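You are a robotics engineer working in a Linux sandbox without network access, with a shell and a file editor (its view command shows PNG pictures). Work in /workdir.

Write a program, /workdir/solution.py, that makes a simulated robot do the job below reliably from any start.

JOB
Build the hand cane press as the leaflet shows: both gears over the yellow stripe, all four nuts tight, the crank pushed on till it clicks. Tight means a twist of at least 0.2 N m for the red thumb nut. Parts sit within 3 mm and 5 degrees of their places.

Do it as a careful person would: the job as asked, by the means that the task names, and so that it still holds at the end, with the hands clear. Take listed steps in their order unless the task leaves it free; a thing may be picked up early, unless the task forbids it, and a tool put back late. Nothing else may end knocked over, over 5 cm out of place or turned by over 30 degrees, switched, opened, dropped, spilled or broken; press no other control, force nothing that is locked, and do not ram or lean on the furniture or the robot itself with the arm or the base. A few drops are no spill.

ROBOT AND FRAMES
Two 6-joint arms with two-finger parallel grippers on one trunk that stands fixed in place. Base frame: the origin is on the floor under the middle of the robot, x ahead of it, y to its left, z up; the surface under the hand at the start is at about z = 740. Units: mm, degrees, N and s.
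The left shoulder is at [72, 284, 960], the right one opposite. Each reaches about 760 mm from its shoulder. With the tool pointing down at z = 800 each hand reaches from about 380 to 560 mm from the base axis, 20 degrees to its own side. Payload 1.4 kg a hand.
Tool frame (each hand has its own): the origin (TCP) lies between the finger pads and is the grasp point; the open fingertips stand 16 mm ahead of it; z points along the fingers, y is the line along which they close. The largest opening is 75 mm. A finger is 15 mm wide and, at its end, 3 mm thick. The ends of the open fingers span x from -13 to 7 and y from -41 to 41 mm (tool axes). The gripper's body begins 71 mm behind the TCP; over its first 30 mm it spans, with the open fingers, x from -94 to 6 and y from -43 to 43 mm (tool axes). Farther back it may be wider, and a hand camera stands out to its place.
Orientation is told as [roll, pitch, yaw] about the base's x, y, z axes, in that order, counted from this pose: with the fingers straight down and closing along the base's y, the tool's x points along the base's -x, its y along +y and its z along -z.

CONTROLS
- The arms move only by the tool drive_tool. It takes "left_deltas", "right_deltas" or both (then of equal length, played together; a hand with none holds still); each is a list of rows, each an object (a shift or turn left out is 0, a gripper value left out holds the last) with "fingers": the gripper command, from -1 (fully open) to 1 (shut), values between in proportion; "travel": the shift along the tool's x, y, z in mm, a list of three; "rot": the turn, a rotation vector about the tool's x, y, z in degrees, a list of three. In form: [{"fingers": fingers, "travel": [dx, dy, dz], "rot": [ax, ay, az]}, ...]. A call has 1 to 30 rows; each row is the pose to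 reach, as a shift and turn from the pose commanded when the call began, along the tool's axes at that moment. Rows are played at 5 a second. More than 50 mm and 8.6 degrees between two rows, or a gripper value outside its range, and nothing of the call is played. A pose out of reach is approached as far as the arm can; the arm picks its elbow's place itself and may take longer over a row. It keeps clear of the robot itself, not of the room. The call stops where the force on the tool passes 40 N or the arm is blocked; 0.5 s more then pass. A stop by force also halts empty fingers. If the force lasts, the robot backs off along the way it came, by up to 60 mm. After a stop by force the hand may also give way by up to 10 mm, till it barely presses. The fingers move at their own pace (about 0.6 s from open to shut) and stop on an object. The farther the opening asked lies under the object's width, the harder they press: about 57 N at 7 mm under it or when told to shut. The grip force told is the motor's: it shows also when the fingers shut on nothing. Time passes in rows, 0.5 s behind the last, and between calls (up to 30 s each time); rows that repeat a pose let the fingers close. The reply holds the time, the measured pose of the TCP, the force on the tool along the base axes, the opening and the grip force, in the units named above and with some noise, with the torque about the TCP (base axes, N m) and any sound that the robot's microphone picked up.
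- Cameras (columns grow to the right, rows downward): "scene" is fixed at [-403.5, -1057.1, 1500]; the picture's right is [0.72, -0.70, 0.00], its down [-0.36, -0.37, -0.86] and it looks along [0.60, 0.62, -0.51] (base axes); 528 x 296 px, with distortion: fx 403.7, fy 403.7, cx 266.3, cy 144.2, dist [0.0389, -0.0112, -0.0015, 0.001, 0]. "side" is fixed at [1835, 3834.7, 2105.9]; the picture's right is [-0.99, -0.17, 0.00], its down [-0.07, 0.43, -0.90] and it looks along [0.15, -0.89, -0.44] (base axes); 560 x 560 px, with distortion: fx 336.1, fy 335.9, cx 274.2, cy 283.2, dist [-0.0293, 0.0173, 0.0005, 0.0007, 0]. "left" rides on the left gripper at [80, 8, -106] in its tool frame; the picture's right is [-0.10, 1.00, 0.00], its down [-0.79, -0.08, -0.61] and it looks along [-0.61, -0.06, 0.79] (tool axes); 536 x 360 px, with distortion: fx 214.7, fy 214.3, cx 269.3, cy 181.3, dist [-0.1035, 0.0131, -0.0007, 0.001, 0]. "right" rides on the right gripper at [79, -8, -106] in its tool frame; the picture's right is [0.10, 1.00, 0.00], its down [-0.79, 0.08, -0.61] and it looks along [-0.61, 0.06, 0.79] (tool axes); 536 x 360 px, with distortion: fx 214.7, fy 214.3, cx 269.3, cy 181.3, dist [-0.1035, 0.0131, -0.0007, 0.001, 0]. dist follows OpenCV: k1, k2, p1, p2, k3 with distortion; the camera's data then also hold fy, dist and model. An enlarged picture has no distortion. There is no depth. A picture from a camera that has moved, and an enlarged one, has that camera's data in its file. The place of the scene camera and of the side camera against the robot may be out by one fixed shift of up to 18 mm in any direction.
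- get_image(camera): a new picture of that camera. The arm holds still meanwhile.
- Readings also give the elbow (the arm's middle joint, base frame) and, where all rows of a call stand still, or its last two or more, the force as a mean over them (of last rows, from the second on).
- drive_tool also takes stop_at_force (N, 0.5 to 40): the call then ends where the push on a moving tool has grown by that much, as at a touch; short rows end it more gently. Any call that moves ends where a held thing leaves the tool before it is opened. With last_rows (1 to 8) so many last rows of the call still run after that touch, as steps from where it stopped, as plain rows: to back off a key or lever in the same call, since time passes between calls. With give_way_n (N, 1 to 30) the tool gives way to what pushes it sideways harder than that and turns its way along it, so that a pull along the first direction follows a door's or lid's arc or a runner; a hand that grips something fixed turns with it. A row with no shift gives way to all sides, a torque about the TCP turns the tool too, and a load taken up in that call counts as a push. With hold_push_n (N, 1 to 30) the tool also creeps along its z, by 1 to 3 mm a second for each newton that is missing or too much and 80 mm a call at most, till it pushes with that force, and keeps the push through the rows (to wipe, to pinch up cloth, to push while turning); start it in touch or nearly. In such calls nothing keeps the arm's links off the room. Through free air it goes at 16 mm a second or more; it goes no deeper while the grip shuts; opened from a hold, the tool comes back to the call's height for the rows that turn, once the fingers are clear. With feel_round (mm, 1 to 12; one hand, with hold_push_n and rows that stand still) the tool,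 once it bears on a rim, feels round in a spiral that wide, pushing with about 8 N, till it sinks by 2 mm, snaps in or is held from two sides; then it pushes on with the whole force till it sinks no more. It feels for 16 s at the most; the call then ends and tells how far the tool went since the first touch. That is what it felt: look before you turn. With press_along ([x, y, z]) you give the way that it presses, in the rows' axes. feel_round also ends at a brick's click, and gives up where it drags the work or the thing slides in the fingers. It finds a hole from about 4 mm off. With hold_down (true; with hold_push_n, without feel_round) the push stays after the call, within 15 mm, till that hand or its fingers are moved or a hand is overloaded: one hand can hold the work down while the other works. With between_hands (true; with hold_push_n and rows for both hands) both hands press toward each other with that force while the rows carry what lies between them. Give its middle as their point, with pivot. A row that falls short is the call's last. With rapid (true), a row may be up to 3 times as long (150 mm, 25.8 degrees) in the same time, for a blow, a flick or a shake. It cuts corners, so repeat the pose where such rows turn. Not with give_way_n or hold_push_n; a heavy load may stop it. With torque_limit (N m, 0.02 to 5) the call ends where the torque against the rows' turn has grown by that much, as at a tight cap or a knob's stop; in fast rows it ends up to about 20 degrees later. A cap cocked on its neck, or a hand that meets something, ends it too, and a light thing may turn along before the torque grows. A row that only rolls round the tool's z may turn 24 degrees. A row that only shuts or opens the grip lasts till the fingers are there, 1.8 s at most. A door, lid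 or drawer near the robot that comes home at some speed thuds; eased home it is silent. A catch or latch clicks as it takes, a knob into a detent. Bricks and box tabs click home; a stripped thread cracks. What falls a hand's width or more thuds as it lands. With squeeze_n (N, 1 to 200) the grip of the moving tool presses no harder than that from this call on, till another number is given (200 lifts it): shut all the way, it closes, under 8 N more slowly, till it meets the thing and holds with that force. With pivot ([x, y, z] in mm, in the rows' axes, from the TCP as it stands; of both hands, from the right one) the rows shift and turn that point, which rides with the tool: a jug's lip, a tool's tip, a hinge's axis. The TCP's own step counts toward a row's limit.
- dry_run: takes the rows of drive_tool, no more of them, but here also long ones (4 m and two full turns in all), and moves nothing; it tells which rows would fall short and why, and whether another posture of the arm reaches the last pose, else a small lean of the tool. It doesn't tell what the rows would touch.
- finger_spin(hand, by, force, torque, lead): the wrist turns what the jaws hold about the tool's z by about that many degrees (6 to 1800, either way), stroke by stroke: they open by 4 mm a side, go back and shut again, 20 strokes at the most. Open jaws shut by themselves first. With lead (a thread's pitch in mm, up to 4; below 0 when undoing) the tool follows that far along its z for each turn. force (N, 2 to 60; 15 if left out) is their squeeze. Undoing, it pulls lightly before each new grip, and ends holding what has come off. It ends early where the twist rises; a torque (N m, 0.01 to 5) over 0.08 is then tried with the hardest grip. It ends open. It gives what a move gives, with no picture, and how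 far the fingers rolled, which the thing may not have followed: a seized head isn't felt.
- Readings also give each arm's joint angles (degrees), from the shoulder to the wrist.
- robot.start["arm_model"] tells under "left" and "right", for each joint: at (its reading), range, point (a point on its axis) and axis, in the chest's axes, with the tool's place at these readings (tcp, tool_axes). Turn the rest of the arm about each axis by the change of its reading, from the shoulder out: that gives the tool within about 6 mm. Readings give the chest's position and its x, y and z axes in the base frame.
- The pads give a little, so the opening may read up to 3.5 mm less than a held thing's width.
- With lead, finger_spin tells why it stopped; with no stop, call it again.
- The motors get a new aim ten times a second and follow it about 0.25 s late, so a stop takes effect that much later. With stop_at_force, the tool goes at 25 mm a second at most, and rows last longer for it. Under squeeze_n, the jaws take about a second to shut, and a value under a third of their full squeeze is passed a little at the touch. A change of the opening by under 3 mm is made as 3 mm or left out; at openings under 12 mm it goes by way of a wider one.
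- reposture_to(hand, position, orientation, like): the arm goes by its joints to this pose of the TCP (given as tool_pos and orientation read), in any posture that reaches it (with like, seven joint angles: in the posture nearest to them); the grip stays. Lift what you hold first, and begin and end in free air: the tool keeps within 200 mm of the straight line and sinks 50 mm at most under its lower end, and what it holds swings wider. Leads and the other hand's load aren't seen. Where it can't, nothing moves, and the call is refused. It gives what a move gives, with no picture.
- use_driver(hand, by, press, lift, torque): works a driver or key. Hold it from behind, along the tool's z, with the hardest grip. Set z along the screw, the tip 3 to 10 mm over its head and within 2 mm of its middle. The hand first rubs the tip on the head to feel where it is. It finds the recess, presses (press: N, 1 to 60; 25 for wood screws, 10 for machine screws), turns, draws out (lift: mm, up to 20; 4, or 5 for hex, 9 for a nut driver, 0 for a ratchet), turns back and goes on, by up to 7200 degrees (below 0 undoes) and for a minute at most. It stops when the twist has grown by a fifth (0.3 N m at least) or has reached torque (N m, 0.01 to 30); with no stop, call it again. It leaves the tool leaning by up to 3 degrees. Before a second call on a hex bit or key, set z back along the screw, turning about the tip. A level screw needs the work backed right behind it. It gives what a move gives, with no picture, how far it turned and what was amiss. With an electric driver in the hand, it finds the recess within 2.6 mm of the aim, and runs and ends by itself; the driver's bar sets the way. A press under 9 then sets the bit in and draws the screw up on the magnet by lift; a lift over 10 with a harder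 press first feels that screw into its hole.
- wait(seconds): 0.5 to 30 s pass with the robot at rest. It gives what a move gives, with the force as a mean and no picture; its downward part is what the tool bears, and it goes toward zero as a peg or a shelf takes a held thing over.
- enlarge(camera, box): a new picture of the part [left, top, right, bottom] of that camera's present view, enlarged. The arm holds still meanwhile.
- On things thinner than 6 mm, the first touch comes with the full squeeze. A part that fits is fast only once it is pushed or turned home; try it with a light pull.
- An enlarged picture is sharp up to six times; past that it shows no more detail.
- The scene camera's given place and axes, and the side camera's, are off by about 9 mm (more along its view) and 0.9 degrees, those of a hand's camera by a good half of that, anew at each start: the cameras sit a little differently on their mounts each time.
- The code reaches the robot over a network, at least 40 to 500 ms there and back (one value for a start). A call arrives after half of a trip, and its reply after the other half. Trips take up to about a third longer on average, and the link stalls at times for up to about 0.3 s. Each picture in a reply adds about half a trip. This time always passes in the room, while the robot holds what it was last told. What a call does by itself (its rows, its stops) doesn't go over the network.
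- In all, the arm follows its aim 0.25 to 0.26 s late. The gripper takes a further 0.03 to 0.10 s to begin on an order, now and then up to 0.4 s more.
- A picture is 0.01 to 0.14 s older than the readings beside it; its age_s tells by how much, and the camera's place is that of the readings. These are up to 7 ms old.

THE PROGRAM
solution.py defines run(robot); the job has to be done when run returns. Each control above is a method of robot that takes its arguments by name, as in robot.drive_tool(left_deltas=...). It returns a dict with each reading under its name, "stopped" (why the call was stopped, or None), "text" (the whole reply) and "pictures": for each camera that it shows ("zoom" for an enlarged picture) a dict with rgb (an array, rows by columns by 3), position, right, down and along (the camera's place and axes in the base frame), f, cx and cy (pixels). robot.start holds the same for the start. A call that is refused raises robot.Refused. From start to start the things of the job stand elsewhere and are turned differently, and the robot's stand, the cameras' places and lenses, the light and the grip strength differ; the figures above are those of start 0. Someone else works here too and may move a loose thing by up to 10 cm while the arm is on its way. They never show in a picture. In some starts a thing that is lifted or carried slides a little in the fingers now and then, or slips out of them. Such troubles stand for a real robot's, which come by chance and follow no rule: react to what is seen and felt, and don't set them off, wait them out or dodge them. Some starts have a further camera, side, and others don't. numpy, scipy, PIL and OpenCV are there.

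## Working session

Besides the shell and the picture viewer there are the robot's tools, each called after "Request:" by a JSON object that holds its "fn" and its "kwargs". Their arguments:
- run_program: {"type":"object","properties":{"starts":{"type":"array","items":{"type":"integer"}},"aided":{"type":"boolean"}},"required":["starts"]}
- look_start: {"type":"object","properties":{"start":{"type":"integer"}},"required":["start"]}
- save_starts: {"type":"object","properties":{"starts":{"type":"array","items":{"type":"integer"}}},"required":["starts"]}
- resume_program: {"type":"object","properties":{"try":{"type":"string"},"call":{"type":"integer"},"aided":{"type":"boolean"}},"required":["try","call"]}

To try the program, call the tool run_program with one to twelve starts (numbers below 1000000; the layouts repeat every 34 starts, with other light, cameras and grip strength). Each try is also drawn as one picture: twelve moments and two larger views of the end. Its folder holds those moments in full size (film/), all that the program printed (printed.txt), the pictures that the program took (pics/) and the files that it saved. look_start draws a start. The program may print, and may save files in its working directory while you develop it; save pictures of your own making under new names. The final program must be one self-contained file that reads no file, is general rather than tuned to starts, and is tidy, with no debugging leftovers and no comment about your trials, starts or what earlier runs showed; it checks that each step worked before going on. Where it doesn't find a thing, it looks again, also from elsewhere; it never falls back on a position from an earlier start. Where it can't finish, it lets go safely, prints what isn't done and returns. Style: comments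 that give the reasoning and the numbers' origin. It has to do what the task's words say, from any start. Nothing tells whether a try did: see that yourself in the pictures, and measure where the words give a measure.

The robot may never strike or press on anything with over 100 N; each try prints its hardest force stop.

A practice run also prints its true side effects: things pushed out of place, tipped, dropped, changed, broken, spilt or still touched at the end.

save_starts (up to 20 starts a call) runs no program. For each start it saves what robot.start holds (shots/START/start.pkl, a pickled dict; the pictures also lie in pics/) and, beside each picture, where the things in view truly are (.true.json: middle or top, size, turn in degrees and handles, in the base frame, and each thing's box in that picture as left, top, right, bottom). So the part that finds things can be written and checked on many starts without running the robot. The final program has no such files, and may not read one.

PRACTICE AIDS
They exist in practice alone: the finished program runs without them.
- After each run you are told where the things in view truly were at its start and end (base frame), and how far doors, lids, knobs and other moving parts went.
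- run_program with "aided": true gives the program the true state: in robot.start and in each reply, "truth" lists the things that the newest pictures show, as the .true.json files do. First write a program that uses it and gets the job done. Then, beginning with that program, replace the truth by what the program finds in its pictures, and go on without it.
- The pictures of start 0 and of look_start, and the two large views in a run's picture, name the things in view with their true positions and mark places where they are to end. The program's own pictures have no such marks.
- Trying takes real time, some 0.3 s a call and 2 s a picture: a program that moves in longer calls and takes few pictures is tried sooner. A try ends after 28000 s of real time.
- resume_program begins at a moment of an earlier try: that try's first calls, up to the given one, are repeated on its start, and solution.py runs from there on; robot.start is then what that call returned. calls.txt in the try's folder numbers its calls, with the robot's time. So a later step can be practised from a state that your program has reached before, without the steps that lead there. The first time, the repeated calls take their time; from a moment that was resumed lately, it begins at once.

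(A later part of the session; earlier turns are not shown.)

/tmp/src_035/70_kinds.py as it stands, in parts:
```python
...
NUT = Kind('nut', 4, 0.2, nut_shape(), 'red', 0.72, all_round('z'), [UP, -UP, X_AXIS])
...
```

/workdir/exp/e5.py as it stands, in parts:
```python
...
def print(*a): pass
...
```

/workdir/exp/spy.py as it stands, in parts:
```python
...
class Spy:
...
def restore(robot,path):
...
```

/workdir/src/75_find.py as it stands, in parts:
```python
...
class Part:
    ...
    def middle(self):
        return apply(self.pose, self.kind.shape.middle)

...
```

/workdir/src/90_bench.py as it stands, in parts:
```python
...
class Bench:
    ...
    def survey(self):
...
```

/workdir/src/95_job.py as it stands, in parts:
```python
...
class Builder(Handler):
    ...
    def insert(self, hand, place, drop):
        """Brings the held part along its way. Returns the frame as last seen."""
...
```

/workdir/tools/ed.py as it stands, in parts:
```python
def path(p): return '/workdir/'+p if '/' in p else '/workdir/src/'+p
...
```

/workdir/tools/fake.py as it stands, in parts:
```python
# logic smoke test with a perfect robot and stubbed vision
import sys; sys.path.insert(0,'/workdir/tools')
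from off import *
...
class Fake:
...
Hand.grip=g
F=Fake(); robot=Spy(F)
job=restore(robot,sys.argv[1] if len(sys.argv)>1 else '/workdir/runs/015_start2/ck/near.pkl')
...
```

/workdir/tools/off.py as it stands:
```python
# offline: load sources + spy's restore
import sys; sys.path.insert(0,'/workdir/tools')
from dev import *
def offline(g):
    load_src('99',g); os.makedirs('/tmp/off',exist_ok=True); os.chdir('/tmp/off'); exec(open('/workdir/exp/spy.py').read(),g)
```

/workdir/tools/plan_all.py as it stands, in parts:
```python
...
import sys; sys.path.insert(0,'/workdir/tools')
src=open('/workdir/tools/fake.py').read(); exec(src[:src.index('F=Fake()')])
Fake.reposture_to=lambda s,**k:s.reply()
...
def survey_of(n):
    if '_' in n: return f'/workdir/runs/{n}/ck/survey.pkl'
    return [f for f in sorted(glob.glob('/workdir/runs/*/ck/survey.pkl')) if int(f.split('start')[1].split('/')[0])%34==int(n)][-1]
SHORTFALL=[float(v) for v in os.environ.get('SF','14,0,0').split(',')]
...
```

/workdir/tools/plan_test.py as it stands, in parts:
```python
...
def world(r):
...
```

```bash
cd /workdir; cat src/90_bench.py src/92_handle.py
```

```text
# ----------------------------------------------------------------------------
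# Getting about, and getting to know the bench
# ----------------------------------------------------------------------------
class Unfinished(Exception):
    """A step could not be done."""


def folded(side, yaw):
    """A posture with the hand drawn in, high above the table; yaw counts outward."""
    return np.array([yaw * side, -8, 92, 78, 0, 0.0])


def seek_frame(picture, point):
    """The best (pose, score) for the press frame, turned any way, along the line of sight to a point."""
    poses = np.array([pose(picture.eye + k * (point - picture.eye) - 50 * UP, rot('z', a))
                      for a in range(-180, 180, 6) for k in np.geomspace(0.75, 1.33, 9)])
    fits = [fit(picture, FRAME, T, springs(30, 6), (24, 16, 10, 6), 'green', most=200)
            for T in guesses(picture, FRAME, 'green', poses, 0.5, 10, 0.04)]
    T = max(fits, key=lambda found: found[1])[0]
    return max([fit(picture, FRAME, T @ twin, springs(30, 6), (10, 6, 4), 'green')[:2] for twin in HALF_TURN],
               key=lambda found: found[1])


class Bench:
    """Both hands, and what they have seen."""
    FRAME_MET = 0.55      # share of the frame's edges that a true fit meets

    def __init__(self, robot):
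        self.robot, self.hands = robot, {side: Hand(robot, name) for name, side in SIDES.items()}
        self.hands[1].mate, self.hands[-1].mate = self.hands[-1], self.hands[1]
        self.world = World(self.hands)
        self.stands, self.sightings = [], []      # where the frame has stood; (hand, readings, stand, frame in the camera)

    # -- getting about -------------------------------------------------------
    def travel(self, hand, q, opening=None):
        """To posture q, over the lowest arch that is clear; the other hand gets out of the way first."""
        other = hand.mate
        if np.abs(other.q - folded(other.side, 20)).max() > 6:
            self.arch(other, folded(other.side, 20))
        return self.arch(hand, q, opening) or self.arch(hand, q, opening)

    def arch(self, hand, q, opening=None):
        start, world, best = hand.q, self.world, (-np.inf, None)
        level = max(wrist_point(start)[1], wrist_point(q)[1])
        load = None if hand.part is None else apply(hand.held, hand.part.kind.shape.skin[::4])
        for height in [-np.inf, level] + [h for h in (130, 180, 230, 280, 330, 380) if h > level + 20]:
            corners = [start, raised(start, height), raised((start + q) / 2, height), raised(q, height), q]
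            legs = [np.linspace(a, b, int(np.abs(b - a).max() / 2) + 2)[1:] for a, b in zip(corners, corners[1:])
                    if np.abs(b - a).max() > 0.1] or [q[None]]
            path = np.vstack(legs)
            tools = forward(hand.side, path)
            if world.ground is None:      # with the wrist 200 mm above the shoulder, the hand clears the press
                clear, spare = np.full(len(path), np.inf), min(height - 200, 0)
            else:
                # The arm trails its aim and cuts corners, so away from the ends it needs more room.
                way = np.cumsum(norm(np.diff(np.vstack([hand.tool[:3, 3], tools[:, :3, 3]]), axis=0)))
                clear = world.clearance(hand.side, tools, max(hand.opening, opening or 0), world.solids(hand.part), load, 16)
                spare = (clear - np.minimum(0.25 * np.minimum(way, way[-1] - way) - 3, 22)).min()
            if spare > best[0] + 1:
                # Close to anything it goes by short rows, some 70 mm a second, so that a touch is a light one.
                rows = np.convolve(clear < 14, np.ones(3))[1:-1] > 0
                rows[np.cumsum([len(leg) for leg in legs]) - 1] = True
                best = (spare, [start, *path[rows]])
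            if spare >= 0:
                break
        hand.bias *= 0.5      # it holds for one posture only
        return hand.play(best[1][1:-1] + [q + DEADBAND * np.sign(q - best[1][-2])], opening)

    def viewpoint(self, hand, point, distance, heading, dip, roll=0, off=16):
        """The posture nearest to looking at a point from so far along this heading and dip, or None.

        The point then shows off degrees from the tool's z, where the fingers don't hide it.
        """
        a, e, d = [v.ravel() for v in np.meshgrid(np.arange(-100, 101, 10), np.arange(15, 86, 5),
                                                  distance * np.array([0.8, 1, 1.2, 1.45, 1.75]))]
        aim = rot('z', a) @ rot('y', e)
        tools = np.tile(np.eye(4), (len(a), 1, 1))
        tools[:, :3, :3] = aim @ rot('x', roll) @ rot('y', off - 90) @ TOOL_DOWN
        tools[:, :3, 3] = point - d[:, None] * aim[..., 0] - tools[:, :3, :3] @ hand.mount[:3, 3]
        q = joints(hand.side, tools)
        ends = np.array([(0, 45, 16), (0, -45, 16), *box((0, -94), (-65, 65), [-58]), (95, 0, -106), (-44, 0, -200)])
        ends = ends @ tools[:, :3, :3].transpose(0, 2, 1) + tools[:, None, :3, 3]
        local, bench = apply(inv(self.world.press), ends), apply(inv(self.stands[0]), ends)
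        over_press = (np.abs(local[..., 0]) < 170) & (np.abs(local[..., 1]) < 150)
        # High over the loose parts and higher over the press; short of the leaflet, the trunk and the other arm.
        free = ((ends[..., 2] > TABLE_Z + np.where(over_press, 235, 140)) & (bench[..., 1] < 40) & (ends[..., 0] > 185)).all(1)
        free &= (hand.slack(tools) > 8) & (tools[:, 1, 3] * hand.side > -120)
        cost = np.where(free, ((a - heading) / 25) ** 2 + ((e - dip) / 10) ** 2 + (np.log(d / distance) / 0.15) ** 2, np.inf)
        return q[cost.argmin()] if free.any() else None

    # -- the frame as a gauge for the arms -------------------------------------
    def sight_frame(self, hand, picture, T, score):
        """Notes a sighting; then fits the arms' joint offsets and the frame's stands to all sightings."""
        if score < self.FRAME_MET:
            return False
        if not self.stands:
            self.stands.append(T)
        self.sightings.append((hand.side, hand.read_q, len(self.stands) - 1, inv(picture.camera) @ T))

        def unpack(p):
            return {1: p[:6], -1: p[6:12]}, [pose((x, y, TABLE_Z), rot('z', a)) for x, y, a in p[12:].reshape(-1, 3)]

        def misfit(p):
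            offsets, stands = unpack(p)
            # A sighting is good to about 1.5 mm and 0.3 degrees; the offsets are some 2 degrees.
            return np.concatenate([gap(stands[k], forward(side, q + offsets[side] + sag(q)) @ self.hands[side].mount @ C)
                                   / np.repeat((1.5, 0.3), 3) for side, q, k, C in self.sightings] + [p[:12] / 2])

        start = np.concatenate([self.hands[1].offsets, self.hands[-1].offsets] +
                               [(*S[:2, 3], np.degrees(np.arctan2(S[1, 0], S[0, 0]))) for S in self.stands])
        offsets, self.stands = unpack(least_squares(misfit, start, loss='soft_l1', f_scale=2).x)
        for side, offset in offsets.items():
            self.hands[side].offsets = offset
        self.world.press = self.stands[-1]
        return True

    def fit_frame(self, picture, T, mm, reaches):
        """The frame's pose in a picture, expected within so many mm of T; the share of its edges that were met; those edges."""
        screens = [(p.kind.shape, T @ p.pose, 1.0) for p in self.world.parts if p.fitted]
        return fit(picture, FRAME, T, springs(mm, mm / 5), reaches, 'green', screens, most=700)

    def view_frame(self, hand, turned, dip, roll):
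        """Sights the frame from the front, turned by so many degrees toward the hand's own side."""
        press = self.world.press
        middle, front = apply(press, 70 * UP), np.degrees(np.arctan2(press[1, 1], press[0, 1]))
        q = self.viewpoint(hand, middle, 300, front - turned * hand.side, dip, roll, 22)
        if q is None or not self.travel(hand, q, WIDEST):
            return False
        picture = hand.look(apply(press, FRAME.probes), 25)
        T = guesses(picture, FRAME, 'green', press[None], 0.4, 1, 0.04)[0]
        T, score, _ = self.fit_frame(picture, self.fit_frame(picture, T, 30, (24, 16, 10))[0], 30, (6, 4))
        return self.sight_frame(hand, picture, T, score) or self.sight_frame(hand, picture, *seek_frame(picture, middle))

    def get_bearings(self):
        hands = list(self.hands.values())
        for hand in hands:
            hand.resync()
        drive_both(hands, [[folded(hand.side, -15)] for hand in hands], (WIDEST, WIDEST))
        for hand in hands:
            if not hand.find_mount():      # once more, before another background
                self.travel(hand, folded(hand.side, 10))
                hand.find_mount()
        for yaw, hand in itertools.product((-15, -40, 10), hands):
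            if self.stands:
                break
            self.travel(hand, folded(hand.side, yaw))
            picture = hand.look()
            stats, middles = cv2.connectedComponentsWithStats((picture.colour('green') > 0.5).astype(np.uint8))[2:]
            points = picture.on_level(middles[1:], TABLE_Z + 50)
            areas = stats[1:, 4] * (norm(points[:, :2]) < 950) * (points[:, 0] > 150)      # within the arms' reach
            for k in np.argsort(-areas)[:2]:
                if areas[k] > 100 and not self.stands:
                    close = hand.look(points[k], 160)
                    self.sight_frame(hand, close, *seek_frame(close, points[k]))
        if not self.stands:
            raise Unfinished('the press frame was not found')
        for hand in hands[::-1]:
            # Views that differ in every joint, so that each offset shows.
            seen = [self.view_frame(hand, *view) for view in ((0, 30, 0), (20, 50, 60), (35, 55, -60), (70, 35, 0), (20, 65, 0))]
            if not any(seen):
                raise Unfinished(f'the {hand.name} camera could not make out the press frame')

    # -- the loose parts -------------------------------------------------------
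    def overview(self, hand, point, turned=0, distance=310, margin=160):
        """A picture of the table round a point, or None if the hand can't get a view of it."""
        toward = point - shoulder(hand.side)
        q = self.viewpoint(hand, point, distance, np.degrees(np.arctan2(toward[1], toward[0])) + turned, 65, 0, 14)
        return hand.look(point, margin) if q is not None and self.travel(hand, q, WIDEST) else None

    def balance(self, hand, picture):
        """Sets a camera's gains by the table top in front of the frame."""
        points = apply(self.stands[0], box(range(-60, 61, 10), range(-200, -94, 10), [0]))
        points = points[picture.shows(points)]
        if len(points) > 20:
            shade = np.median(sample(picture.rgb, picture.project(points)[0][None])[0], axis=0)
            # A saturated channel tells nothing; green is the last to get there but blue.
            hand.gains[:] = TABLE_RGB / shade if shade.max() < 240 else TABLE_RGB[1] / shade[1]

    def tour(self, again=False):
        """Pictures of the whole table; the second time from nearer, from another side, and out to its rims."""
        spots = (((50, -200), (190, -240), (350, -240), (450, -90), (350, 10), (280, -110), (190, -20)) if again else
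                 ((50, -170), (200, -160), (360, -160), (360, 10), (200, 10)))      # from the frame's first stand
        pictures = []
        for side, (x, y) in itertools.product(self.hands, spots):
            point = apply(self.stands[0], (-side * x, y, BOARD))
            hand = self.hands[side if x < 100 or side * point[1] > -60 else -side]      # the table may stand askew
            picture = self.overview(hand, point, 25 * hand.side, 260) if again else self.overview(hand, point)
            if picture is not None:
                pictures.append(picture)
                if x < 100 and len(self.stands) == 1:
                    self.balance(hand, picture)
        return pictures

    def note_parts(self, pictures):
        """Adds to the world the missing parts that the pictures show. Returns them, and points where others may lie."""
        world = self.world
        known = [Part(p.kind, world.press @ p.pose if p.fitted else p.pose) for p in world.parts]
        found, hints = find_parts(pictures, world.ground, world.press, known)
        for part in found:
            part.pose = shift(z=-world.hovering(part.kind, part.pose)) @ part.pose
            if part.kind in ROLLERS:
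                world.fixtures.append((CRADLES, part.pose))
        world.parts += found
        return found, hints

    def search(self, point, distance=310, margin=170):
        """Looks for missing parts round a point, first with the hand that is nearer."""
        side = 1 if point[1] > 0 else -1
        for hand, turned in ((self.hands[side], 0), (self.hands[side], 30 * side), (self.hands[-side], 0)):
            picture = self.overview(hand, point, turned, distance, margin)
            if picture is not None and self.note_parts([picture])[0]:
                return True
        return False

    def all_found(self):
        return len(self.world.parts) >= sum(SOUGHT.values())

    def look_round(self, again):
        """A tour, then a closer look at whatever was nearly like a missing part. False if no part turns up."""
        found, hints = self.note_parts(self.tour(again))
        return any([found] + [self.search(point, 240, 80) for point in hints[:4] if not self.all_found()])

    def survey(self):
        pictures = self.tour()
        self.world.ground = Ground(pictures, self.stands[0])
        self.note_parts(pictures)
        if not self.all_found():
            self.look_round(again=True)


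# ----------------------------------------------------------------------------
# Taking parts up and putting them down
# ----------------------------------------------------------------------------
class Handler(Bench):
    def relocate(self, picture, part, thorough):
        """Corrects a loose part's pose by a picture; False if it isn't there."""
        kind, screens = part.kind, self.world.screens(part)
        if not picture.shows(part.middle[None])[0] and not thorough:
            return False
        # From another posture the arm's errors shift things by up to 15 mm.
        T = guesses(picture, kind.shape, kind.colour, part.pose[None], 15 / kind.shape.radius, 1, 0.06)[0]
        ray = T[:3, 3] - picture.eye
        T[:3, 3] -= ray * self.world.hovering(kind, T) / ray[2]
        stiffness = springs((10, 10, 3), 6 if kind.leans else (0.6, 0.6, 6))
        starts = [T, part.pose] + [T @ shift(x=x) for x in (-6, 6) if kind in ROLLERS]
        score, share, T = best_fit(picture, kind, starts if thorough else [T], stiffness, 4, screens)
        if thorough and score < GOOD_FIT:      # along the line of sight a fit sticks most easily
            starts = [T] + [shift(*mm * unit(ray[:2])) @ T for mm in (-12, -6, 6, 12)]
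            score, share, T = best_fit(picture, kind, starts, stiffness, 4, screens)
< truncated lines 250-253 >
...       if rival[0] > score + 0.03 and rival[1] > 0.3:
                score, share, T = rival
        if score < FAIR_FIT + 0.06 * (not thorough) or share < 0.3:
            # Behind its neighbours it can't be checked; the fingers will tell.
            return thorough and outline_likeness(picture, kind, part.pose, screens)[1] < 0.4
        if kind is NUT:
            T = right_way_round(picture, T, screens)
        part.rise = self.world.hovering(kind, T)
        part.pose = shift(z=-part.rise) @ T
        return True

    def inspect(self, hand, part):
        """A close look at a part and its neighbours. If the part has gone, it is struck off."""
        world = self.world
        near = [p for p in world.parts if p is not part and not p.fitted and p.kind not in ROLLERS
                and norm(p.middle - part.middle) < 45 + p.kind.shape.radius + min(part.kind.shape.radius, 30)]
        if near:
            picture = hand.look(np.vstack([apply(p.pose, p.kind.shape.probes) for p in near]), 15)
            for other in near:
                self.relocate(picture, other, False)
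        if self.relocate(hand.look(apply(part.pose, part.kind.shape.probes), 24), part, True):
            return True
        world.parts.remove(part)
        self.search(part.middle)
        return False

    def take(self, part, side, onward):
        """Picks a part up. onward: what each grip, on each twin, will cost later. Returns the grip and twin."""
        hand, kind, world = self.hands[side], part.kind, self.world
        later = onward.min(1) + kind.grip_costs
        for looks in range(4):
            costs, tools, spans = world.pick_costs(side, part, later)
            costs += later[:, None]
            if looks:
                costs += (3 - np.einsum('ijkl,kl->ij', tools[..., :3, :3], hand.tool[:3, :3])) * 4      # rather stay as it is
            if costs.min() == np.inf:
                return None
            i, j = np.unravel_index(costs.argmin(), costs.shape)
            tool, step = tools[i, j], gap(hand.tool, lifted(tools[i, j], HOVER))
            openings = np.minimum(spans[i, j] + 2 * PLAY + np.arange(0, 45, 2), WIDEST)
            if looks and norm(step[:3]) < 25 and norm(step[3:]) < 20 or looks == 3:
                break
            # The wider the fingers stand, the more the camera sees.
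            clear = world.clearance(side, np.tile(lifted(tool, HOVER), (len(openings), 1, 1)), openings, world.solids())
            there = self.travel(hand, joints(side, lifted(tool, HOVER)), openings[(clear + openings / 100).argmax()])
            if not there or not self.inspect(hand, part):
                return world.missed.append((side, tool))
        # The fingers go down halfway between the part and its neighbours.
        clear = world.clearance(side, np.tile(tool, (8, 1, 1)), openings[:8], world.solids(part))
        opening = openings[np.minimum(clear + 1.5, (openings[:8] - spans[i, j]) / 2).argmax()]
        tool, seen = shift(z=part.rise) @ tool, shift(z=part.rise) @ part.pose
        hand.glide(lifted(tool, HOVER), opening=opening)
        down = hand.glide(tool, 10) and hand.settle(tool, 2.5, 3) < (7 if kind in ROLLERS else 4.5)
        if down:
            hand.grip(0)
        if not down or not -5 < hand.opening - kind.widths[i] < 4.5:
            hand.grip(opening)
            hand.glide(lifted(hand.tool, HOVER), 10)
            return world.missed.append((side, tool))
        j = onward[i].argmin()
        hand.part, hand.width, hand.weight, hand.slipped_at = part, hand.opening, kind.weight, part.middle
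        hand.held = inv(hand.tool) @ seen @ kind.twins[costs[i].argmin()] @ inv(kind.twins[j])
        hand.held = hand.squared(hand.held, inv(kind.grips[i, j]))
        above = shift(z=HOVER) @ hand.tool
        if not hand.glide(above, 12):      # at full reach, a roller's weight may make the arm lag so far that it stops
            hand.glide(above, 6)
        self.check_hold(hand, mm=3)
        return i, j

    def check_hold(self, hand, press=None, mm=1.0):
        """Looks how the part lies in the fingers, expecting it within so many mm. False if it doesn't show there."""
        kind, held = hand.part.kind, hand.held
        picture = hand.look(apply(hand.tool @ held, kind.shape.probes), 8)
        tool, screens = hand.tool, self.world.screens(hand.part, press)

        def fitted(T, mm, degrees):
            # The pads fix it across them; along them it may slide and swing.
            stiffness = springs((mm, 0.7, mm), degrees if kind is NUT else (1.5, degrees, 1.5), tool[:3, :3])
            score, share, T = best_fit(picture, kind, [T], stiffness, 2 + mm, screens)
            if kind in BLOCKS:      # seen from its side, a block fits about as well when swung by 10 degrees
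                score -= 0.012 * min(norm(gap(tool @ held, T)[3:]), 10)
            return score * (share > 0.2 and hand.touches(kind.shape, inv(tool) @ T)), T

        fits = [fitted(tool @ held, mm, degrees) for degrees in (2 * mm, 0.5)[:1 + (kind in BLOCKS)]]
        score, found = max(fits, key=lambda entry: entry[0])
        if score < GOOD_FIT and outline_likeness(picture, kind, tool @ held, screens)[1] > 0.3:
            swings = np.arange(-5, 6) * (4 if kind.shape.radius > 45 else 8)
            swung = np.array([tool @ shift(z=z) @ turn('y', a) @ held for a in swings for z in (0, 6, 12)])
            starts = guesses(picture, kind.shape, kind.colour, swung, 8 / kind.shape.radius, 3, 0.05)
            starts = [tool @ shift(y=-(inv(tool) @ T @ inv(held))[1, 3]) @ inv(tool) @ T for T in starts]
            for rival, other in [fitted(T, 3, 6) for T in starts + [tool @ shift(x=x) @ held for x in (-5, 0, 5)]]:
                if rival - 0.05 > score:
                    score, found = rival - 0.05, other
        if score < 0.45:
            return False
        if kind is NUT:      # how its ribs stand is of no account
            found[:3, :3] = least_turn(tool[:3, :3] @ held[:3, 2], found[:3, 2]) @ tool[:3, :3] @ held[:3, :3]
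            if score > FAIR_FIT:
                found = right_way_round(picture, found, screens)
        hand.held = inv(tool) @ found
        if hand.held[:3, 2] @ held[:3, 2] < 0:
            raise Mishap(f'the {kind.name} is held upside down')
        return True

    def let_go(self, hand, play=PLAY):
        opening = min(hand.width + 2 + 2 * play, WIDEST)
        hand.relax()
        hand.grip(opening)
        if hand.opening < opening - 2:      # the fingers' backs are wedged; they ease off by a detour, as a step is 3 mm at least
            for eased in (hand.opening - 3.5, hand.opening + 0.5):
                hand.grip(eased)
        hand.part = None

    def put_down(self, hand, T):
        """Sets the held part on the table at pose T."""
        part = hand.part
        if not self.travel(hand, joints(hand.side, shift(z=HOVER) @ T @ inv(hand.held))):
            raise Mishap('the arm was stopped on its way')
        self.check_hold(hand)
        tool = T @ inv(hand.held)
        hand.glide(shift(z=3) @ tool, 10)
        hand.weight = 0.0
        hand.glide(shift(z=-3) @ tool)      # a little too low, so that it surely rests
        part.pose = shift(z=-self.world.hovering(part.kind, hand.tool @ hand.held)) @ hand.tool @ hand.held
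        self.let_go(hand)
        hand.glide(lifted(tool, HOVER), 12)

    def empty_hands(self):
        """After a mishap: puts down what a hand still holds, and looks for what it has lost."""
        world = self.world
        for side, hand in self.hands.items():
            if not hand.back_out() and hand.part:      # the part is stuck in the press
                hand.relax()
                hand.part.pose = hand.tool @ hand.held
                self.let_go(hand, 3)
                hand.glide(hand.tool @ shift(z=-50), 10)
            part = hand.part
            if part and (self.check_hold(hand) or hand.opening > 4):
                poses, costs = world.resting_places(part.kind, world.solids(part))
                poses, costs = np.vstack([[part.pose], *poses]), np.r_[0, costs.ravel()]      # or back where it lay
                if part.kind in ROLLERS:      # anywhere but in its cradles it might roll off the table
                    poses, costs = poses[:1], costs[:1]
                poses = (poses[:, None] @ part.kind.twins).reshape(-1, 4, 4)
                tools = poses @ inv(hand.held)
                costs = np.repeat(costs, len(part.kind.twins)) + world.reach_costs(side, tools, TABLE_Z - 20)
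                best = np.argsort(costs)[:300]
                costs = costs[best] - world.clearance(side, tools[best], hand.opening + 2 * PLAY, world.solids(part))
                if costs.min() == np.inf:
                    raise Unfinished(f'there is nowhere to put the {part.kind.name} down')
                self.put_down(hand, poses[best[costs.argmin()]])
            elif part:
                hand.part, hand.weight = None, 0.0
                world.parts.remove(part)
                self.search(np.r_[hand.slipped_at[:2], TABLE_Z + BOARD])

    def move(self, part, ends, keep_out=(), worth=np.inf):
        """Carries a part to a spot from which it is better taken; False if there is no way to that costs less than worth."""
        starts = {side: self.world.pick_costs(side, part)[0] for side in self.hands}
        stop = self.world.stopover(part, starts, ends, keep_out)
        if stop is None or stop[0] > worth:
            return False
        _, side, T, there = stop
        if self.take(part, side, there):
            self.put_down(self.hands[side], T)
        return True

    def unblock(self, part, ends):
        """Moves away a neighbour that keeps the hands from a part. ends gives a kind's grip costs for fitting."""
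        world = self.world
        near = [p for p in world.parts if p is not part and not p.fitted and p.kind not in ROLLERS
                and norm(p.middle - part.middle) < p.kind.shape.radius + part.kind.shape.radius + 50]
        near.sort(key=lambda p: min(world.pick_costs(side, part, without=p)[0].min() for side in self.hands))
        room_for_it = (Shape([box((-60, 60), (-60, 60), (-30, 30))], pitch=40), pose(part.middle))
        return any(self.move(p, ends(p.kind), [room_for_it]) for p in near)

    # -- drawing the frame near --------------------------------------------------
    def draw_near(self, ends, within=15):
        """Slides the frame along the lane between the boards, to where both hands can reach into it."""
        world, bench = self.world, self.stands[0]
        ways = np.arange(0, 261, 5)
        middles = apply(bench, ways[:, None] * -Y_AXIS)
        # It stops some 10 mm short of the goal, and then nine tenths of its depth or more stand on the table.
        way = ways[(middles[:, 0] > 427) & (world.ground.within(world.ground.table, middles) > 52)].max(initial=0)
        goal, lane = bench @ shift(y=-way), Shape([box((-108, 108), (-88 - way, 0), (0, 50))], pitch=40)
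        if norm(gap(world.press, goal)[:3]) < within:
            return
        for _ in range(10):
            blocking = [p for p in world.parts if not p.fitted
                        and lane.distance(apply(inv(bench) @ p.pose, p.kind.shape.corners)).min() < 0]
            if not any(self.move(p, ends(p.kind, goal), [(lane, bench), (FRAME, goal)]) for p in blocking):
                break
        for splay in (12, 18, 15):
            self.drag(goal, splay)
            self.review_frame()
            if norm(gap(world.press, goal)[:3]) < within:
                break

    def review_frame(self):
        """Finds out where the frame stands after it has moved."""
        self.stands.append(self.world.press)
        if not any([self.view_frame(hand, *view) for hand in self.hands.values() for view in ((20, 50, 0), (60, 45, 0))]):
            raise Unfinished('the press frame was lost from sight')

    def drag(self, goal, splay):
        """Each hand pinches a pier, the low pillar at the front of a cheek, and they draw the frame to the goal.

        The hands point inward by splay degrees, or they would be too close to each other.
        """
        world, start, hands = self.world, self.world.press, list(self.hands.values())
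        grips, stands = [], np.array([start, *line(start, goal, 30, 5)])
        for hand in hands:
            pier, across = (-hand.side * CHEEK_X, -60, 62), rot('z', -hand.side * splay) @ X_AXIS
            options = np.array([T for T, _, _ in pinches(pier, across, -UP, 15, range(20, 71, 5), [0])])
            tools = stands[:, None] @ options
            costs = strain(hand.slack(tools)).max(0) + tightness(world.clearance(hand.side, tools[0], 42, world.solids()))
            if costs.min() == np.inf:
                return
            grips.append(options[costs.argmin()])
        arrived = []
        for hand, grip in zip(hands, grips):
            self.arch(hand, joints(hand.side, start @ grip @ shift(z=-60)), 50)
            picture = hand.look(apply(start, FRAME.probes))
            seen, score, _ = self.fit_frame(picture, start, 6, (16, 10, 6, 4))
            arrived.append(score > 0.45 and hand.glide(seen @ grip, 12, 42) and hand.settle(seen @ grip, 4, 2) < 6)
        if all(arrived):
            for hand in hands:
                hand.grip(0)
            self.pull(hands, goal)
        drive_both(hands, [[hand.q] * 3 for hand in hands], (44, 44))
        drive_both(hands, [hand.led(hand.straight(hand.tool, shift(z=30) @ hand.tool @ shift(z=-50), 15)) for hand in hands])

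    def pull(self, hands, goal):
        aim = self.world.press
        grips = [inv(aim) @ hand.tool for hand in hands]
        pinched, leads = np.array([grip[:3, 3] for grip in grips]), np.zeros((2, 3))
        for _ in range(int(norm(gap(aim, goal)[:3]) / 12) + 10):
            # The arms give some 25 mm before the frame slides, so each aim leads by what its hand has lagged.
            # Across the lane they share one lead, so that they don't work against each other.
            lags = apply(inv(aim), [hand.tool[:3, 3] for hand in hands]) - pinched
            lags[:, 0], lags[:, 2] = lags[:, 0].mean(), 0
            if np.allclose(aim, goal) and norm(lags).max() < 4 or norm(leads).max() > 55:
                break
            leads, aim = leads - 0.6 * lags, line(aim, goal, 12, 2)[0]
            aims = [[joints(hand.side, aim @ shift(*lead) @ grip)] for hand, grip, lead in zip(hands, grips, leads)]
            if not drive_both(hands, aims):
                break
        # The arms must stop pulling before the fingers open, or they would spring away.
        drive_both(hands, [[hand.q] * 2 for hand in hands])
        tools = np.array([hand.tool[:3, 3] for hand in hands])
        across, before = tools[1] - tools[0], pinched[1] - pinched[0]
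        R = rot('z', np.degrees(np.arctan2(across[1], across[0]) - np.arctan2(before[1], before[0])))
        self.world.press = pose(np.r_[(tools.mean(0) - R @ pinched.mean(0))[:2], TABLE_Z], R)
```

```bash
cd /workdir; cat > /tmp/chk22.py <<'E'
import sys; sys.path.insert(0,'/workdir/tools')
src=open('/workdir/tools/fake.py').read(); exec(src[:src.index('F=Fake()')])
f=[f for f in sorted(glob.glob('/workdir/runs/*/ck/survey.pkl')) if int(f.split('start')[1].split('/')[0])%34==22]
print(f)
for g in f[-3:]:
    F=Fake(); job=restore(Spy(F),g)
    print(g,len(job.world.parts),[(p.kind.name,p.middle.round().tolist()) for p in job.world.parts if p.kind is NUT])
E
python3 /tmp/chk22.py; python3 tools/fake.py | tail -5
```

```text
['/workdir/runs/027_start22/ck/survey.pkl', '/workdir/runs/030_start56/ck/survey.pkl']
/workdir/runs/027_start22/ck/survey.pkl 17 [('nut', [442.0, -26.0, 752.0]), ('nut', [403.0, -266.0, 756.0]), ('nut', [468.0, -217.0, 756.0])]
/workdir/runs/030_start56/ck/survey.pkl 17 [('nut', [444.0, -24.0, 752.0]), ('nut', [405.0, -266.0, 756.0]), ('nut', [471.0, -217.0, 756.0])]
0 0 195 95 5 | 1 0 242 143 5 | 2 0 296 210 8 | 2 1 347 270 11 | 3 0 402 329 13 | 4 0 439 370 15 | 4 1 477 413 15 | 5 0 544 486 19 | 6 0 571 517 20 | 6 1 600 550 20 | 7 0 634 587 20 | 7 1 665 622 21 | 8 0 799 808 23 | 8 1 947 1004 24 | 8 2 1068 1189 25 | 8 3 1208 1379 28 | 9 0 1233 1409 28 | 10 0 1270 1453 32 | []
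RSS 382.536
```

```bash
cd /workdir; cat tools/pat.py; cat tools/pm.py; python3 tools/pat.py 035_start85 0 99999 | tail -60
```

```text
import sys,glob,os
d='/workdir/runs/'+sys.argv[1]+'/'
have=sorted(int(os.path.basename(f).split('_')[0]) for f in glob.glob(d+'pics/*_zoom.png'))
calls=[l.split() for l in open(d+'calls.txt')]; k=0; s=''; lo,hi=int(sys.argv[2]),int(sys.argv[3]); last=''
for c in calls:
    ch={'enlarge':'E','drive_tool':'.','reposture_to':'r'}[c[3]]
    if ch=='E':
        if last!='E' and k%4==0 and lo<=int(c[0])<=hi: s+=f'[{have[k]}]'
        k+=1
    if lo<=int(c[0])<=hi: s+=ch
    last=ch
import re
print(re.sub(r'\.{4,}',lambda m:f'({len(m.group())})',s))
# pm.py RUN_startN idx idx ... | a-b[:step]  -> view/a.png : montage of the program's own pictures (upright)
import sys,glob,cv2,numpy as np,os
d='/workdir/runs/'+sys.argv[1]+'/pics/'
have=sorted(int(os.path.basename(f).split('_')[0]) for f in glob.glob(d+'*_zoom.png'))
want=[]
for a in sys.argv[2:]:
    if '-' in a:
        r,_,s=a.partition(':'); lo,hi=map(int,r.split('-')); want+=[n for n in have if lo<=n<=hi][::int(s or 1)]
    else: want.append(int(a))
W,H=int(os.environ.get('W',256)),int(os.environ.get('H',190)); cols=1280//W
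tiles=[]
for n in want:
    im=cv2.imread(d+f'{n:03d}_zoom.png')[::-1,::-1]; s=min(W/im.shape[1],H/im.shape[0]); im=cv2.resize(im,None,fx=s,fy=s,interpolation=cv2.INTER_AREA)
    t=np.zeros((H,W,3),np.uint8); t[:im.shape[0],:im.shape[1]]=im[:H,:W]; cv2.putText(t,str(n),(3,14),0,0.5,(0,255,255),2); tiles.append(t)
while len(tiles)%cols: tiles.append(np.zeros((H,W,3),np.uint8))
cv2.imwrite('/workdir/view/a.png',np.vstack([np.hstack(tiles[i:i+cols]) for i in range(0,len(tiles),cols)])); print(len(want),'of',len(have),have[-1])
rr.[4]EE..EE..[14]E.E.E.E.[24]E..E.E.E.[35]E.E.E.E.[45]E.E.E..E.[56]E.E.E.E..[67]EE(6)E.E(6)[88]E..E(24)E.E..[126]E.E..E(6)E.[142]EE.EE(16)[165]EE(9)EE..[182]EE(9)EE.[197]EE.EE(4)[207]E.EE.EE(13)EE(5)EE(7)EE.EE(4)E.EE.[261]EE(12)EE..[280]EE(4)E.E(6)[296]EE(5)E.EE.EE(13)EE.EE..E(4)[338]E.EE.EE(10)EE(9)EE..EE(4)E.[380]EE.EE..[387]EE(12)EE.[405]EE(4)E.EE.EE(14)EE.EE..E(4)[446]E.EE.EE(5)EE(8)EE..EE(4)E.[481]EE.EE(9)[496]EE.E(5)E.[507]EE.EE(9)[522]EE.EE(4)[531]E.EE.EE(10)EE.E(4)[557]E.EE.EE(10)EE.EE(4)E.EE.[589]EE(12)EE.[607]EE...EE(5)[619]EE(14)EE(17)[656]EE(4)EE(4)[668]EE...rr..EE...rr(12)[697]E(4)E.EE.[707]EE(11)EE.[724]EE...EE(5)[736]EE(14)EE(16)[771]EE(8)EE(4)[788]EE(4)EE(5)[801]EE(5)EE(5)[816]EE(5)EE..rr..[832]EE...rr(7)EE(4)[852]E.EE.EE(12)EE..EE...EE(4)EE(14)EE(16)EE(16)EE(13)EE(5)EE(5)EE(5)EE(5)EE(5)EE(5)EE(5)EE(5)EE(5)EE(5)EE(5)EE(5)EE..rr..EE...rr(7)E(4)[1070]E.EE.EE(13)EE.EE...EE(4)EE(14)EE(16)EE(16)EE(4)EE(4)EE(4)EE(4)EE(4)EE(4)EE(4)EE(4)EE(4)EE(4)EE(4)EE(4)EE(4)EE(4)EE(4)EE(4)EE(4)EE(4)EE(4)EE(4)EE(4)EE(4)EE(4)EE(8)EE.EE...EE(4)EE.EE(5)EE(4)EE(4)EE(4)EE(4)EE(4)EE..rr..EE(5)EE(12)EE..rr..EE(7)EE(4)EE(4)EE(4)EE(4)EE(4)EE(4)EE(4)EE(4)EE..rr..EE...rr(5)E(5)[1486]E.EE..EE(9)EE..E(4)[1513]E.EE..EE(19)
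```

```bash
cd /workdir; ls runs | grep -E "start(22|56|90)$"; cat runs/030_start56/printed.txt | tail; ls runs/030_start56; tail -25 runs/030_start56/log.txt; ls shots | head -50
```

```text
014_start22
027_start22
030_start56
failed {8} doubts []
calls.txt
ck
film
film.png
log.txt
ov
pics
printed.txt
solution.py
trace.pkl
1130   put_in -> (right,crank>[ 86.    0.  126.5])
1130 fit_one -> None
1130 TRUTH [441.0, 76.0] -86.00 short[-8,1,72]y-90t90 long-[3,1,126]y-90t90 juice[0,0,28]y-1t0 pulp[0,0,29]y-1t0 feed[-1,-59,100]y0t0 brass[65,0,59]y0t0 white[-64,0,100]y0t0 black[-64,0,140]y0t0 clamp[-63,-1,161]y0t0 brass[-64,1,59]y0t0 white[64,0,100]y0t0 black[64,1,140]y-1t0 clamp[63,0,161]y-1t0 red[-64,31,176]y-58t0
1130 CHECKPOINT s10_0 call 1130 t 1649.90 cpu 76.94 rss 519 04:28:04
1130 stand_clear
1130   empty_hands
1130   empty_hands -> None
1130   empty_hands
1130   empty_hands -> None
1131   left arch [20. -8. 92. 78.  0.  0.] miss [ 1.   0.1 -2.2  0.   0.1 -0.1] dq [-0.11, 0.09, 0.45, -0.49, -0.05, 0.02]
1132   right arch [-20.  -8.  92.  78.   0.   0.] miss [-1.9  0.4 -0.1 -0.1  0.2 -0.2] dq [0.06, -0.3, 0.25, 0.17, 0.25, 0.22]
1132 stand_clear -> None
1132 view_frame right 60 45 0
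1133   right arch [ 40.6  18.2  80.7  59.3  -7.4 -17.9] miss [ 0.7  1.3 -1.4  0.   0.1  0.3] dq [0.02, 0.41, -0.26, -0.02, -0.19, -0.22]
1134   fit ['frame'] 0.70 542 [ 1.9  8.   4.6  1.9 -0.6  0. ]
1134   fit ['frame'] 0.69 499 [-0.8 -2.2  1.4 -1.3  0.5  0.2]
1134 view_frame -> True
1134 TRUTH [441.0, 76.0] -86.00 short[-8,1,72]y-90t90 long-[3,1,126]y-90t90 juice[0,0,28]y-1t0 pulp[0,0,29]y-1t0 feed[-1,-59,100]y0t0 brass[65,0,59]y0t0 white[-64,0,100]y0t0 black[-64,0,140]y0t0 clamp[-63,-1,161]y0t0 brass[-64,1,59]y0t0 white[64,0,100]y0t0 black[64,1,140]y-1t0 clamp[63,0,161]y-1t0 red[-64,31,176]y-58t0
1134 view_frame left 20 50 0
1135   right arch [-20.  -8.  92.  78.   0.   0.] miss [-2.4  0.   0.2  0.   0.2 -0.1] dq [-0.16, -0.3, 0.19, 0.28, 0.01, -0.05]
1136   left arch [-35.2   3.3  94.6  64.7  -4.6 -14.4] miss [-0.5 -0.7 -2.6  0.2  0.3  0.3] dq [-0.2, 0.29, 0.24, -0.14, -0.2, -0.47]
1137   fit ['frame'] 0.77 557 [-0.5 -1.6  3.6 -0.8 -1.2 -0.2]
1137   fit ['frame'] 0.75 488 [ 0.6  0.9 -2.   0.9  0.5  0.2]
1137 view_frame -> True
1137 TRUTH [441.0, 76.0] -86.00 short[-8,1,72]y-90t90 long-[3,1,126]y-90t90 juice[0,0,28]y-1t0 pulp[0,0,29]y-1t0 feed[-1,-59,100]y0t0 brass[65,0,59]y0t0 white[-64,0,100]y0t0 black[-64,0,140]y0t0 clamp[-63,-1,161]y0t0 brass[-64,1,59]y0t0 white[64,0,100]y0t0 black[64,1,140]y-1t0 clamp[63,0,161]y-1t0 red[-64,31,176]y-58t0
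0
1
10
11
12
13
14
15
16
17
18
19
2
20
21
22
23
24
25
26
27
28
29
3
30
31
32
33
4
5
6
7
8
9
```

```bash
cd /workdir; sed -n 1085,1140p runs/035_start85/calls.txt; python3 - <<'E'
import glob,os
have=sorted(int(os.path.basename(f).split('_')[0]) for f in glob.glob('/workdir/runs/035_start85/pics/*_zoom.png'))
print([h for h in have if 1060<h<1420])
E
```

```text
1085 1845.3 s drive_tool
1086 1849.1 s drive_tool
1087 1850.1 s drive_tool
1088 1852.8 s drive_tool
1089 1854.8 s drive_tool
1090 1858.2 s drive_tool
1091 1859.2 s drive_tool
1092 1861.8 s drive_tool
1093 1861.9 s enlarge
1094 1862.1 s enlarge
1095 1864.3 s drive_tool
1096 1868.2 s drive_tool
1097 1869.2 s drive_tool
1098 1871.8 s drive_tool
1099 1871.9 s enlarge
1100 1872.1 s enlarge
1101 1874.5 s drive_tool
1102 1878.8 s drive_tool
1103 1879.8 s drive_tool
1104 1882.4 s drive_tool
1105 1882.5 s enlarge
1106 1882.7 s enlarge
1107 1884.9 s drive_tool
1108 1888.8 s drive_tool
1109 1889.8 s drive_tool
1110 1892.4 s drive_tool
1111 1892.5 s enlarge
1112 1892.7 s enlarge
1113 1894.9 s drive_tool
1114 1906.8 s drive_tool
1115 1907.8 s drive_tool
1116 1910.4 s drive_tool
1117 1910.5 s enlarge
1118 1910.7 s enlarge
1119 1913.0 s drive_tool
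1120 1923.8 s drive_tool
1121 1924.8 s drive_tool
1122 1927.4 s drive_tool
1123 1927.5 s enlarge
1124 1927.8 s enlarge
1125 1929.8 s drive_tool
1126 1942.0 s drive_tool
1127 1943.0 s drive_tool
1128 1945.7 s drive_tool
1129 1945.8 s enlarge
1130 1946.0 s enlarge
1131 1948.0 s drive_tool
1132 1960.3 s drive_tool
1133 1961.3 s drive_tool
1134 1964.0 s drive_tool
1135 1964.1 s enlarge
1136 1964.3 s enlarge
1137 1966.3 s drive_tool
1138 1977.3 s drive_tool
1139 1978.4 s drive_tool
1140 1981.0 s drive_tool
[1065, 1070, 1072, 1073, 1075, 1076, 1090, 1091, 1093, 1094, 1098, 1099, 1104, 1105, 1121, 1122, 1139, 1140, 1158, 1159, 1164, 1165, 1170, 1171, 1176, 1177, 1182, 1183, 1188, 1189, 1194, 1195, 1201, 1202, 1207, 1208, 1213, 1214, 1219, 1220, 1225, 1226, 1231, 1232, 1238, 1239, 1244, 1245, 1250, 1251, 1256, 1257, 1262, 1263, 1268, 1269, 1275, 1276, 1281, 1282, 1287, 1288, 1293, 1294, 1299, 1300, 1309, 1310, 1312, 1313, 1317, 1318, 1324, 1325, 1327, 1328, 1334, 1335, 1340, 1341, 1346, 1347, 1352, 1353, 1358, 1359, 1364, 1365, 1373, 1374, 1380, 1381, 1394, 1395, 1402, 1403, 1411, 1412, 1417, 1418]
```

```bash
cd /workdir; python3 tools/pm.py 035_start85 1076 1091 1094 1099 1105 1122 1140 1159 1165 1171 1177 1189 1202 1214 1226 1239 1251 1263 1276 1288 1300 1310 1313 1318 1325 1328 1335 1347 1359 1365; sed -n 1140,1260p runs/035_start85/calls.txt | awk '{printf "%s:%.0f%s ", $1, $2-p, substr($4,1,1); p=$2}'
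```

```text
30 of 401 1520
1140:1981d 1141:0e 1142:0e 1143:2d 1144:11d 1145:1d 1146:3d 1147:0e 1148:0e 1149:2d 1150:12d 1151:1d 1152:3d 1153:0e 1154:0e 1155:2d 1156:12d 1157:1d 1158:3d 1159:0e 1160:0e 1161:2d 1162:11d 1163:1d 1164:3d 1165:0e 1166:0e 1167:2d 1168:11d 1169:1d 1170:3d 1171:0e 1172:0e 1173:2d 1174:12d 1175:1d 1176:3d 1177:0e 1178:0e 1179:2d 1180:12d 1181:1d 1182:3d 1183:0e 1184:0e 1185:2d 1186:11d 1187:1d 1188:3d 1189:0e 1190:0e 1191:2d 1192:11d 1193:1d 1194:3d 1195:0e 1196:0e 1197:2d 1198:11d 1199:1d 1200:3d 1201:0e 1202:0e 1203:2d 1204:12d 1205:1d 1206:3d 1207:0e 1208:0e 1209:2d 1210:11d 1211:1d 1212:3d 1213:0e 1214:0e 1215:2d 1216:13d 1217:1d 1218:3d 1219:0e 1220:0e 1221:2d 1222:10d 1223:1d 1224:3d 1225:0e 1226:0e 1227:2d 1228:10d 1229:1d 1230:3d 1231:0e 1232:0e 1233:2d 1234:11d 1235:1d 1236:3d 1237:1d 1238:1d 1239:1d 1240:1d 1241:0e 1242:0e 1243:5d 1244:0e 1245:0e 1246:5d 1247:2d 1248:1d 1249:0e 1250:0e 1251:2d 1252:9d 1253:1d 1254:1d 1255:0e 1256:0e 1257:3d 1258:0e 1259:0e 1260:2d 
```

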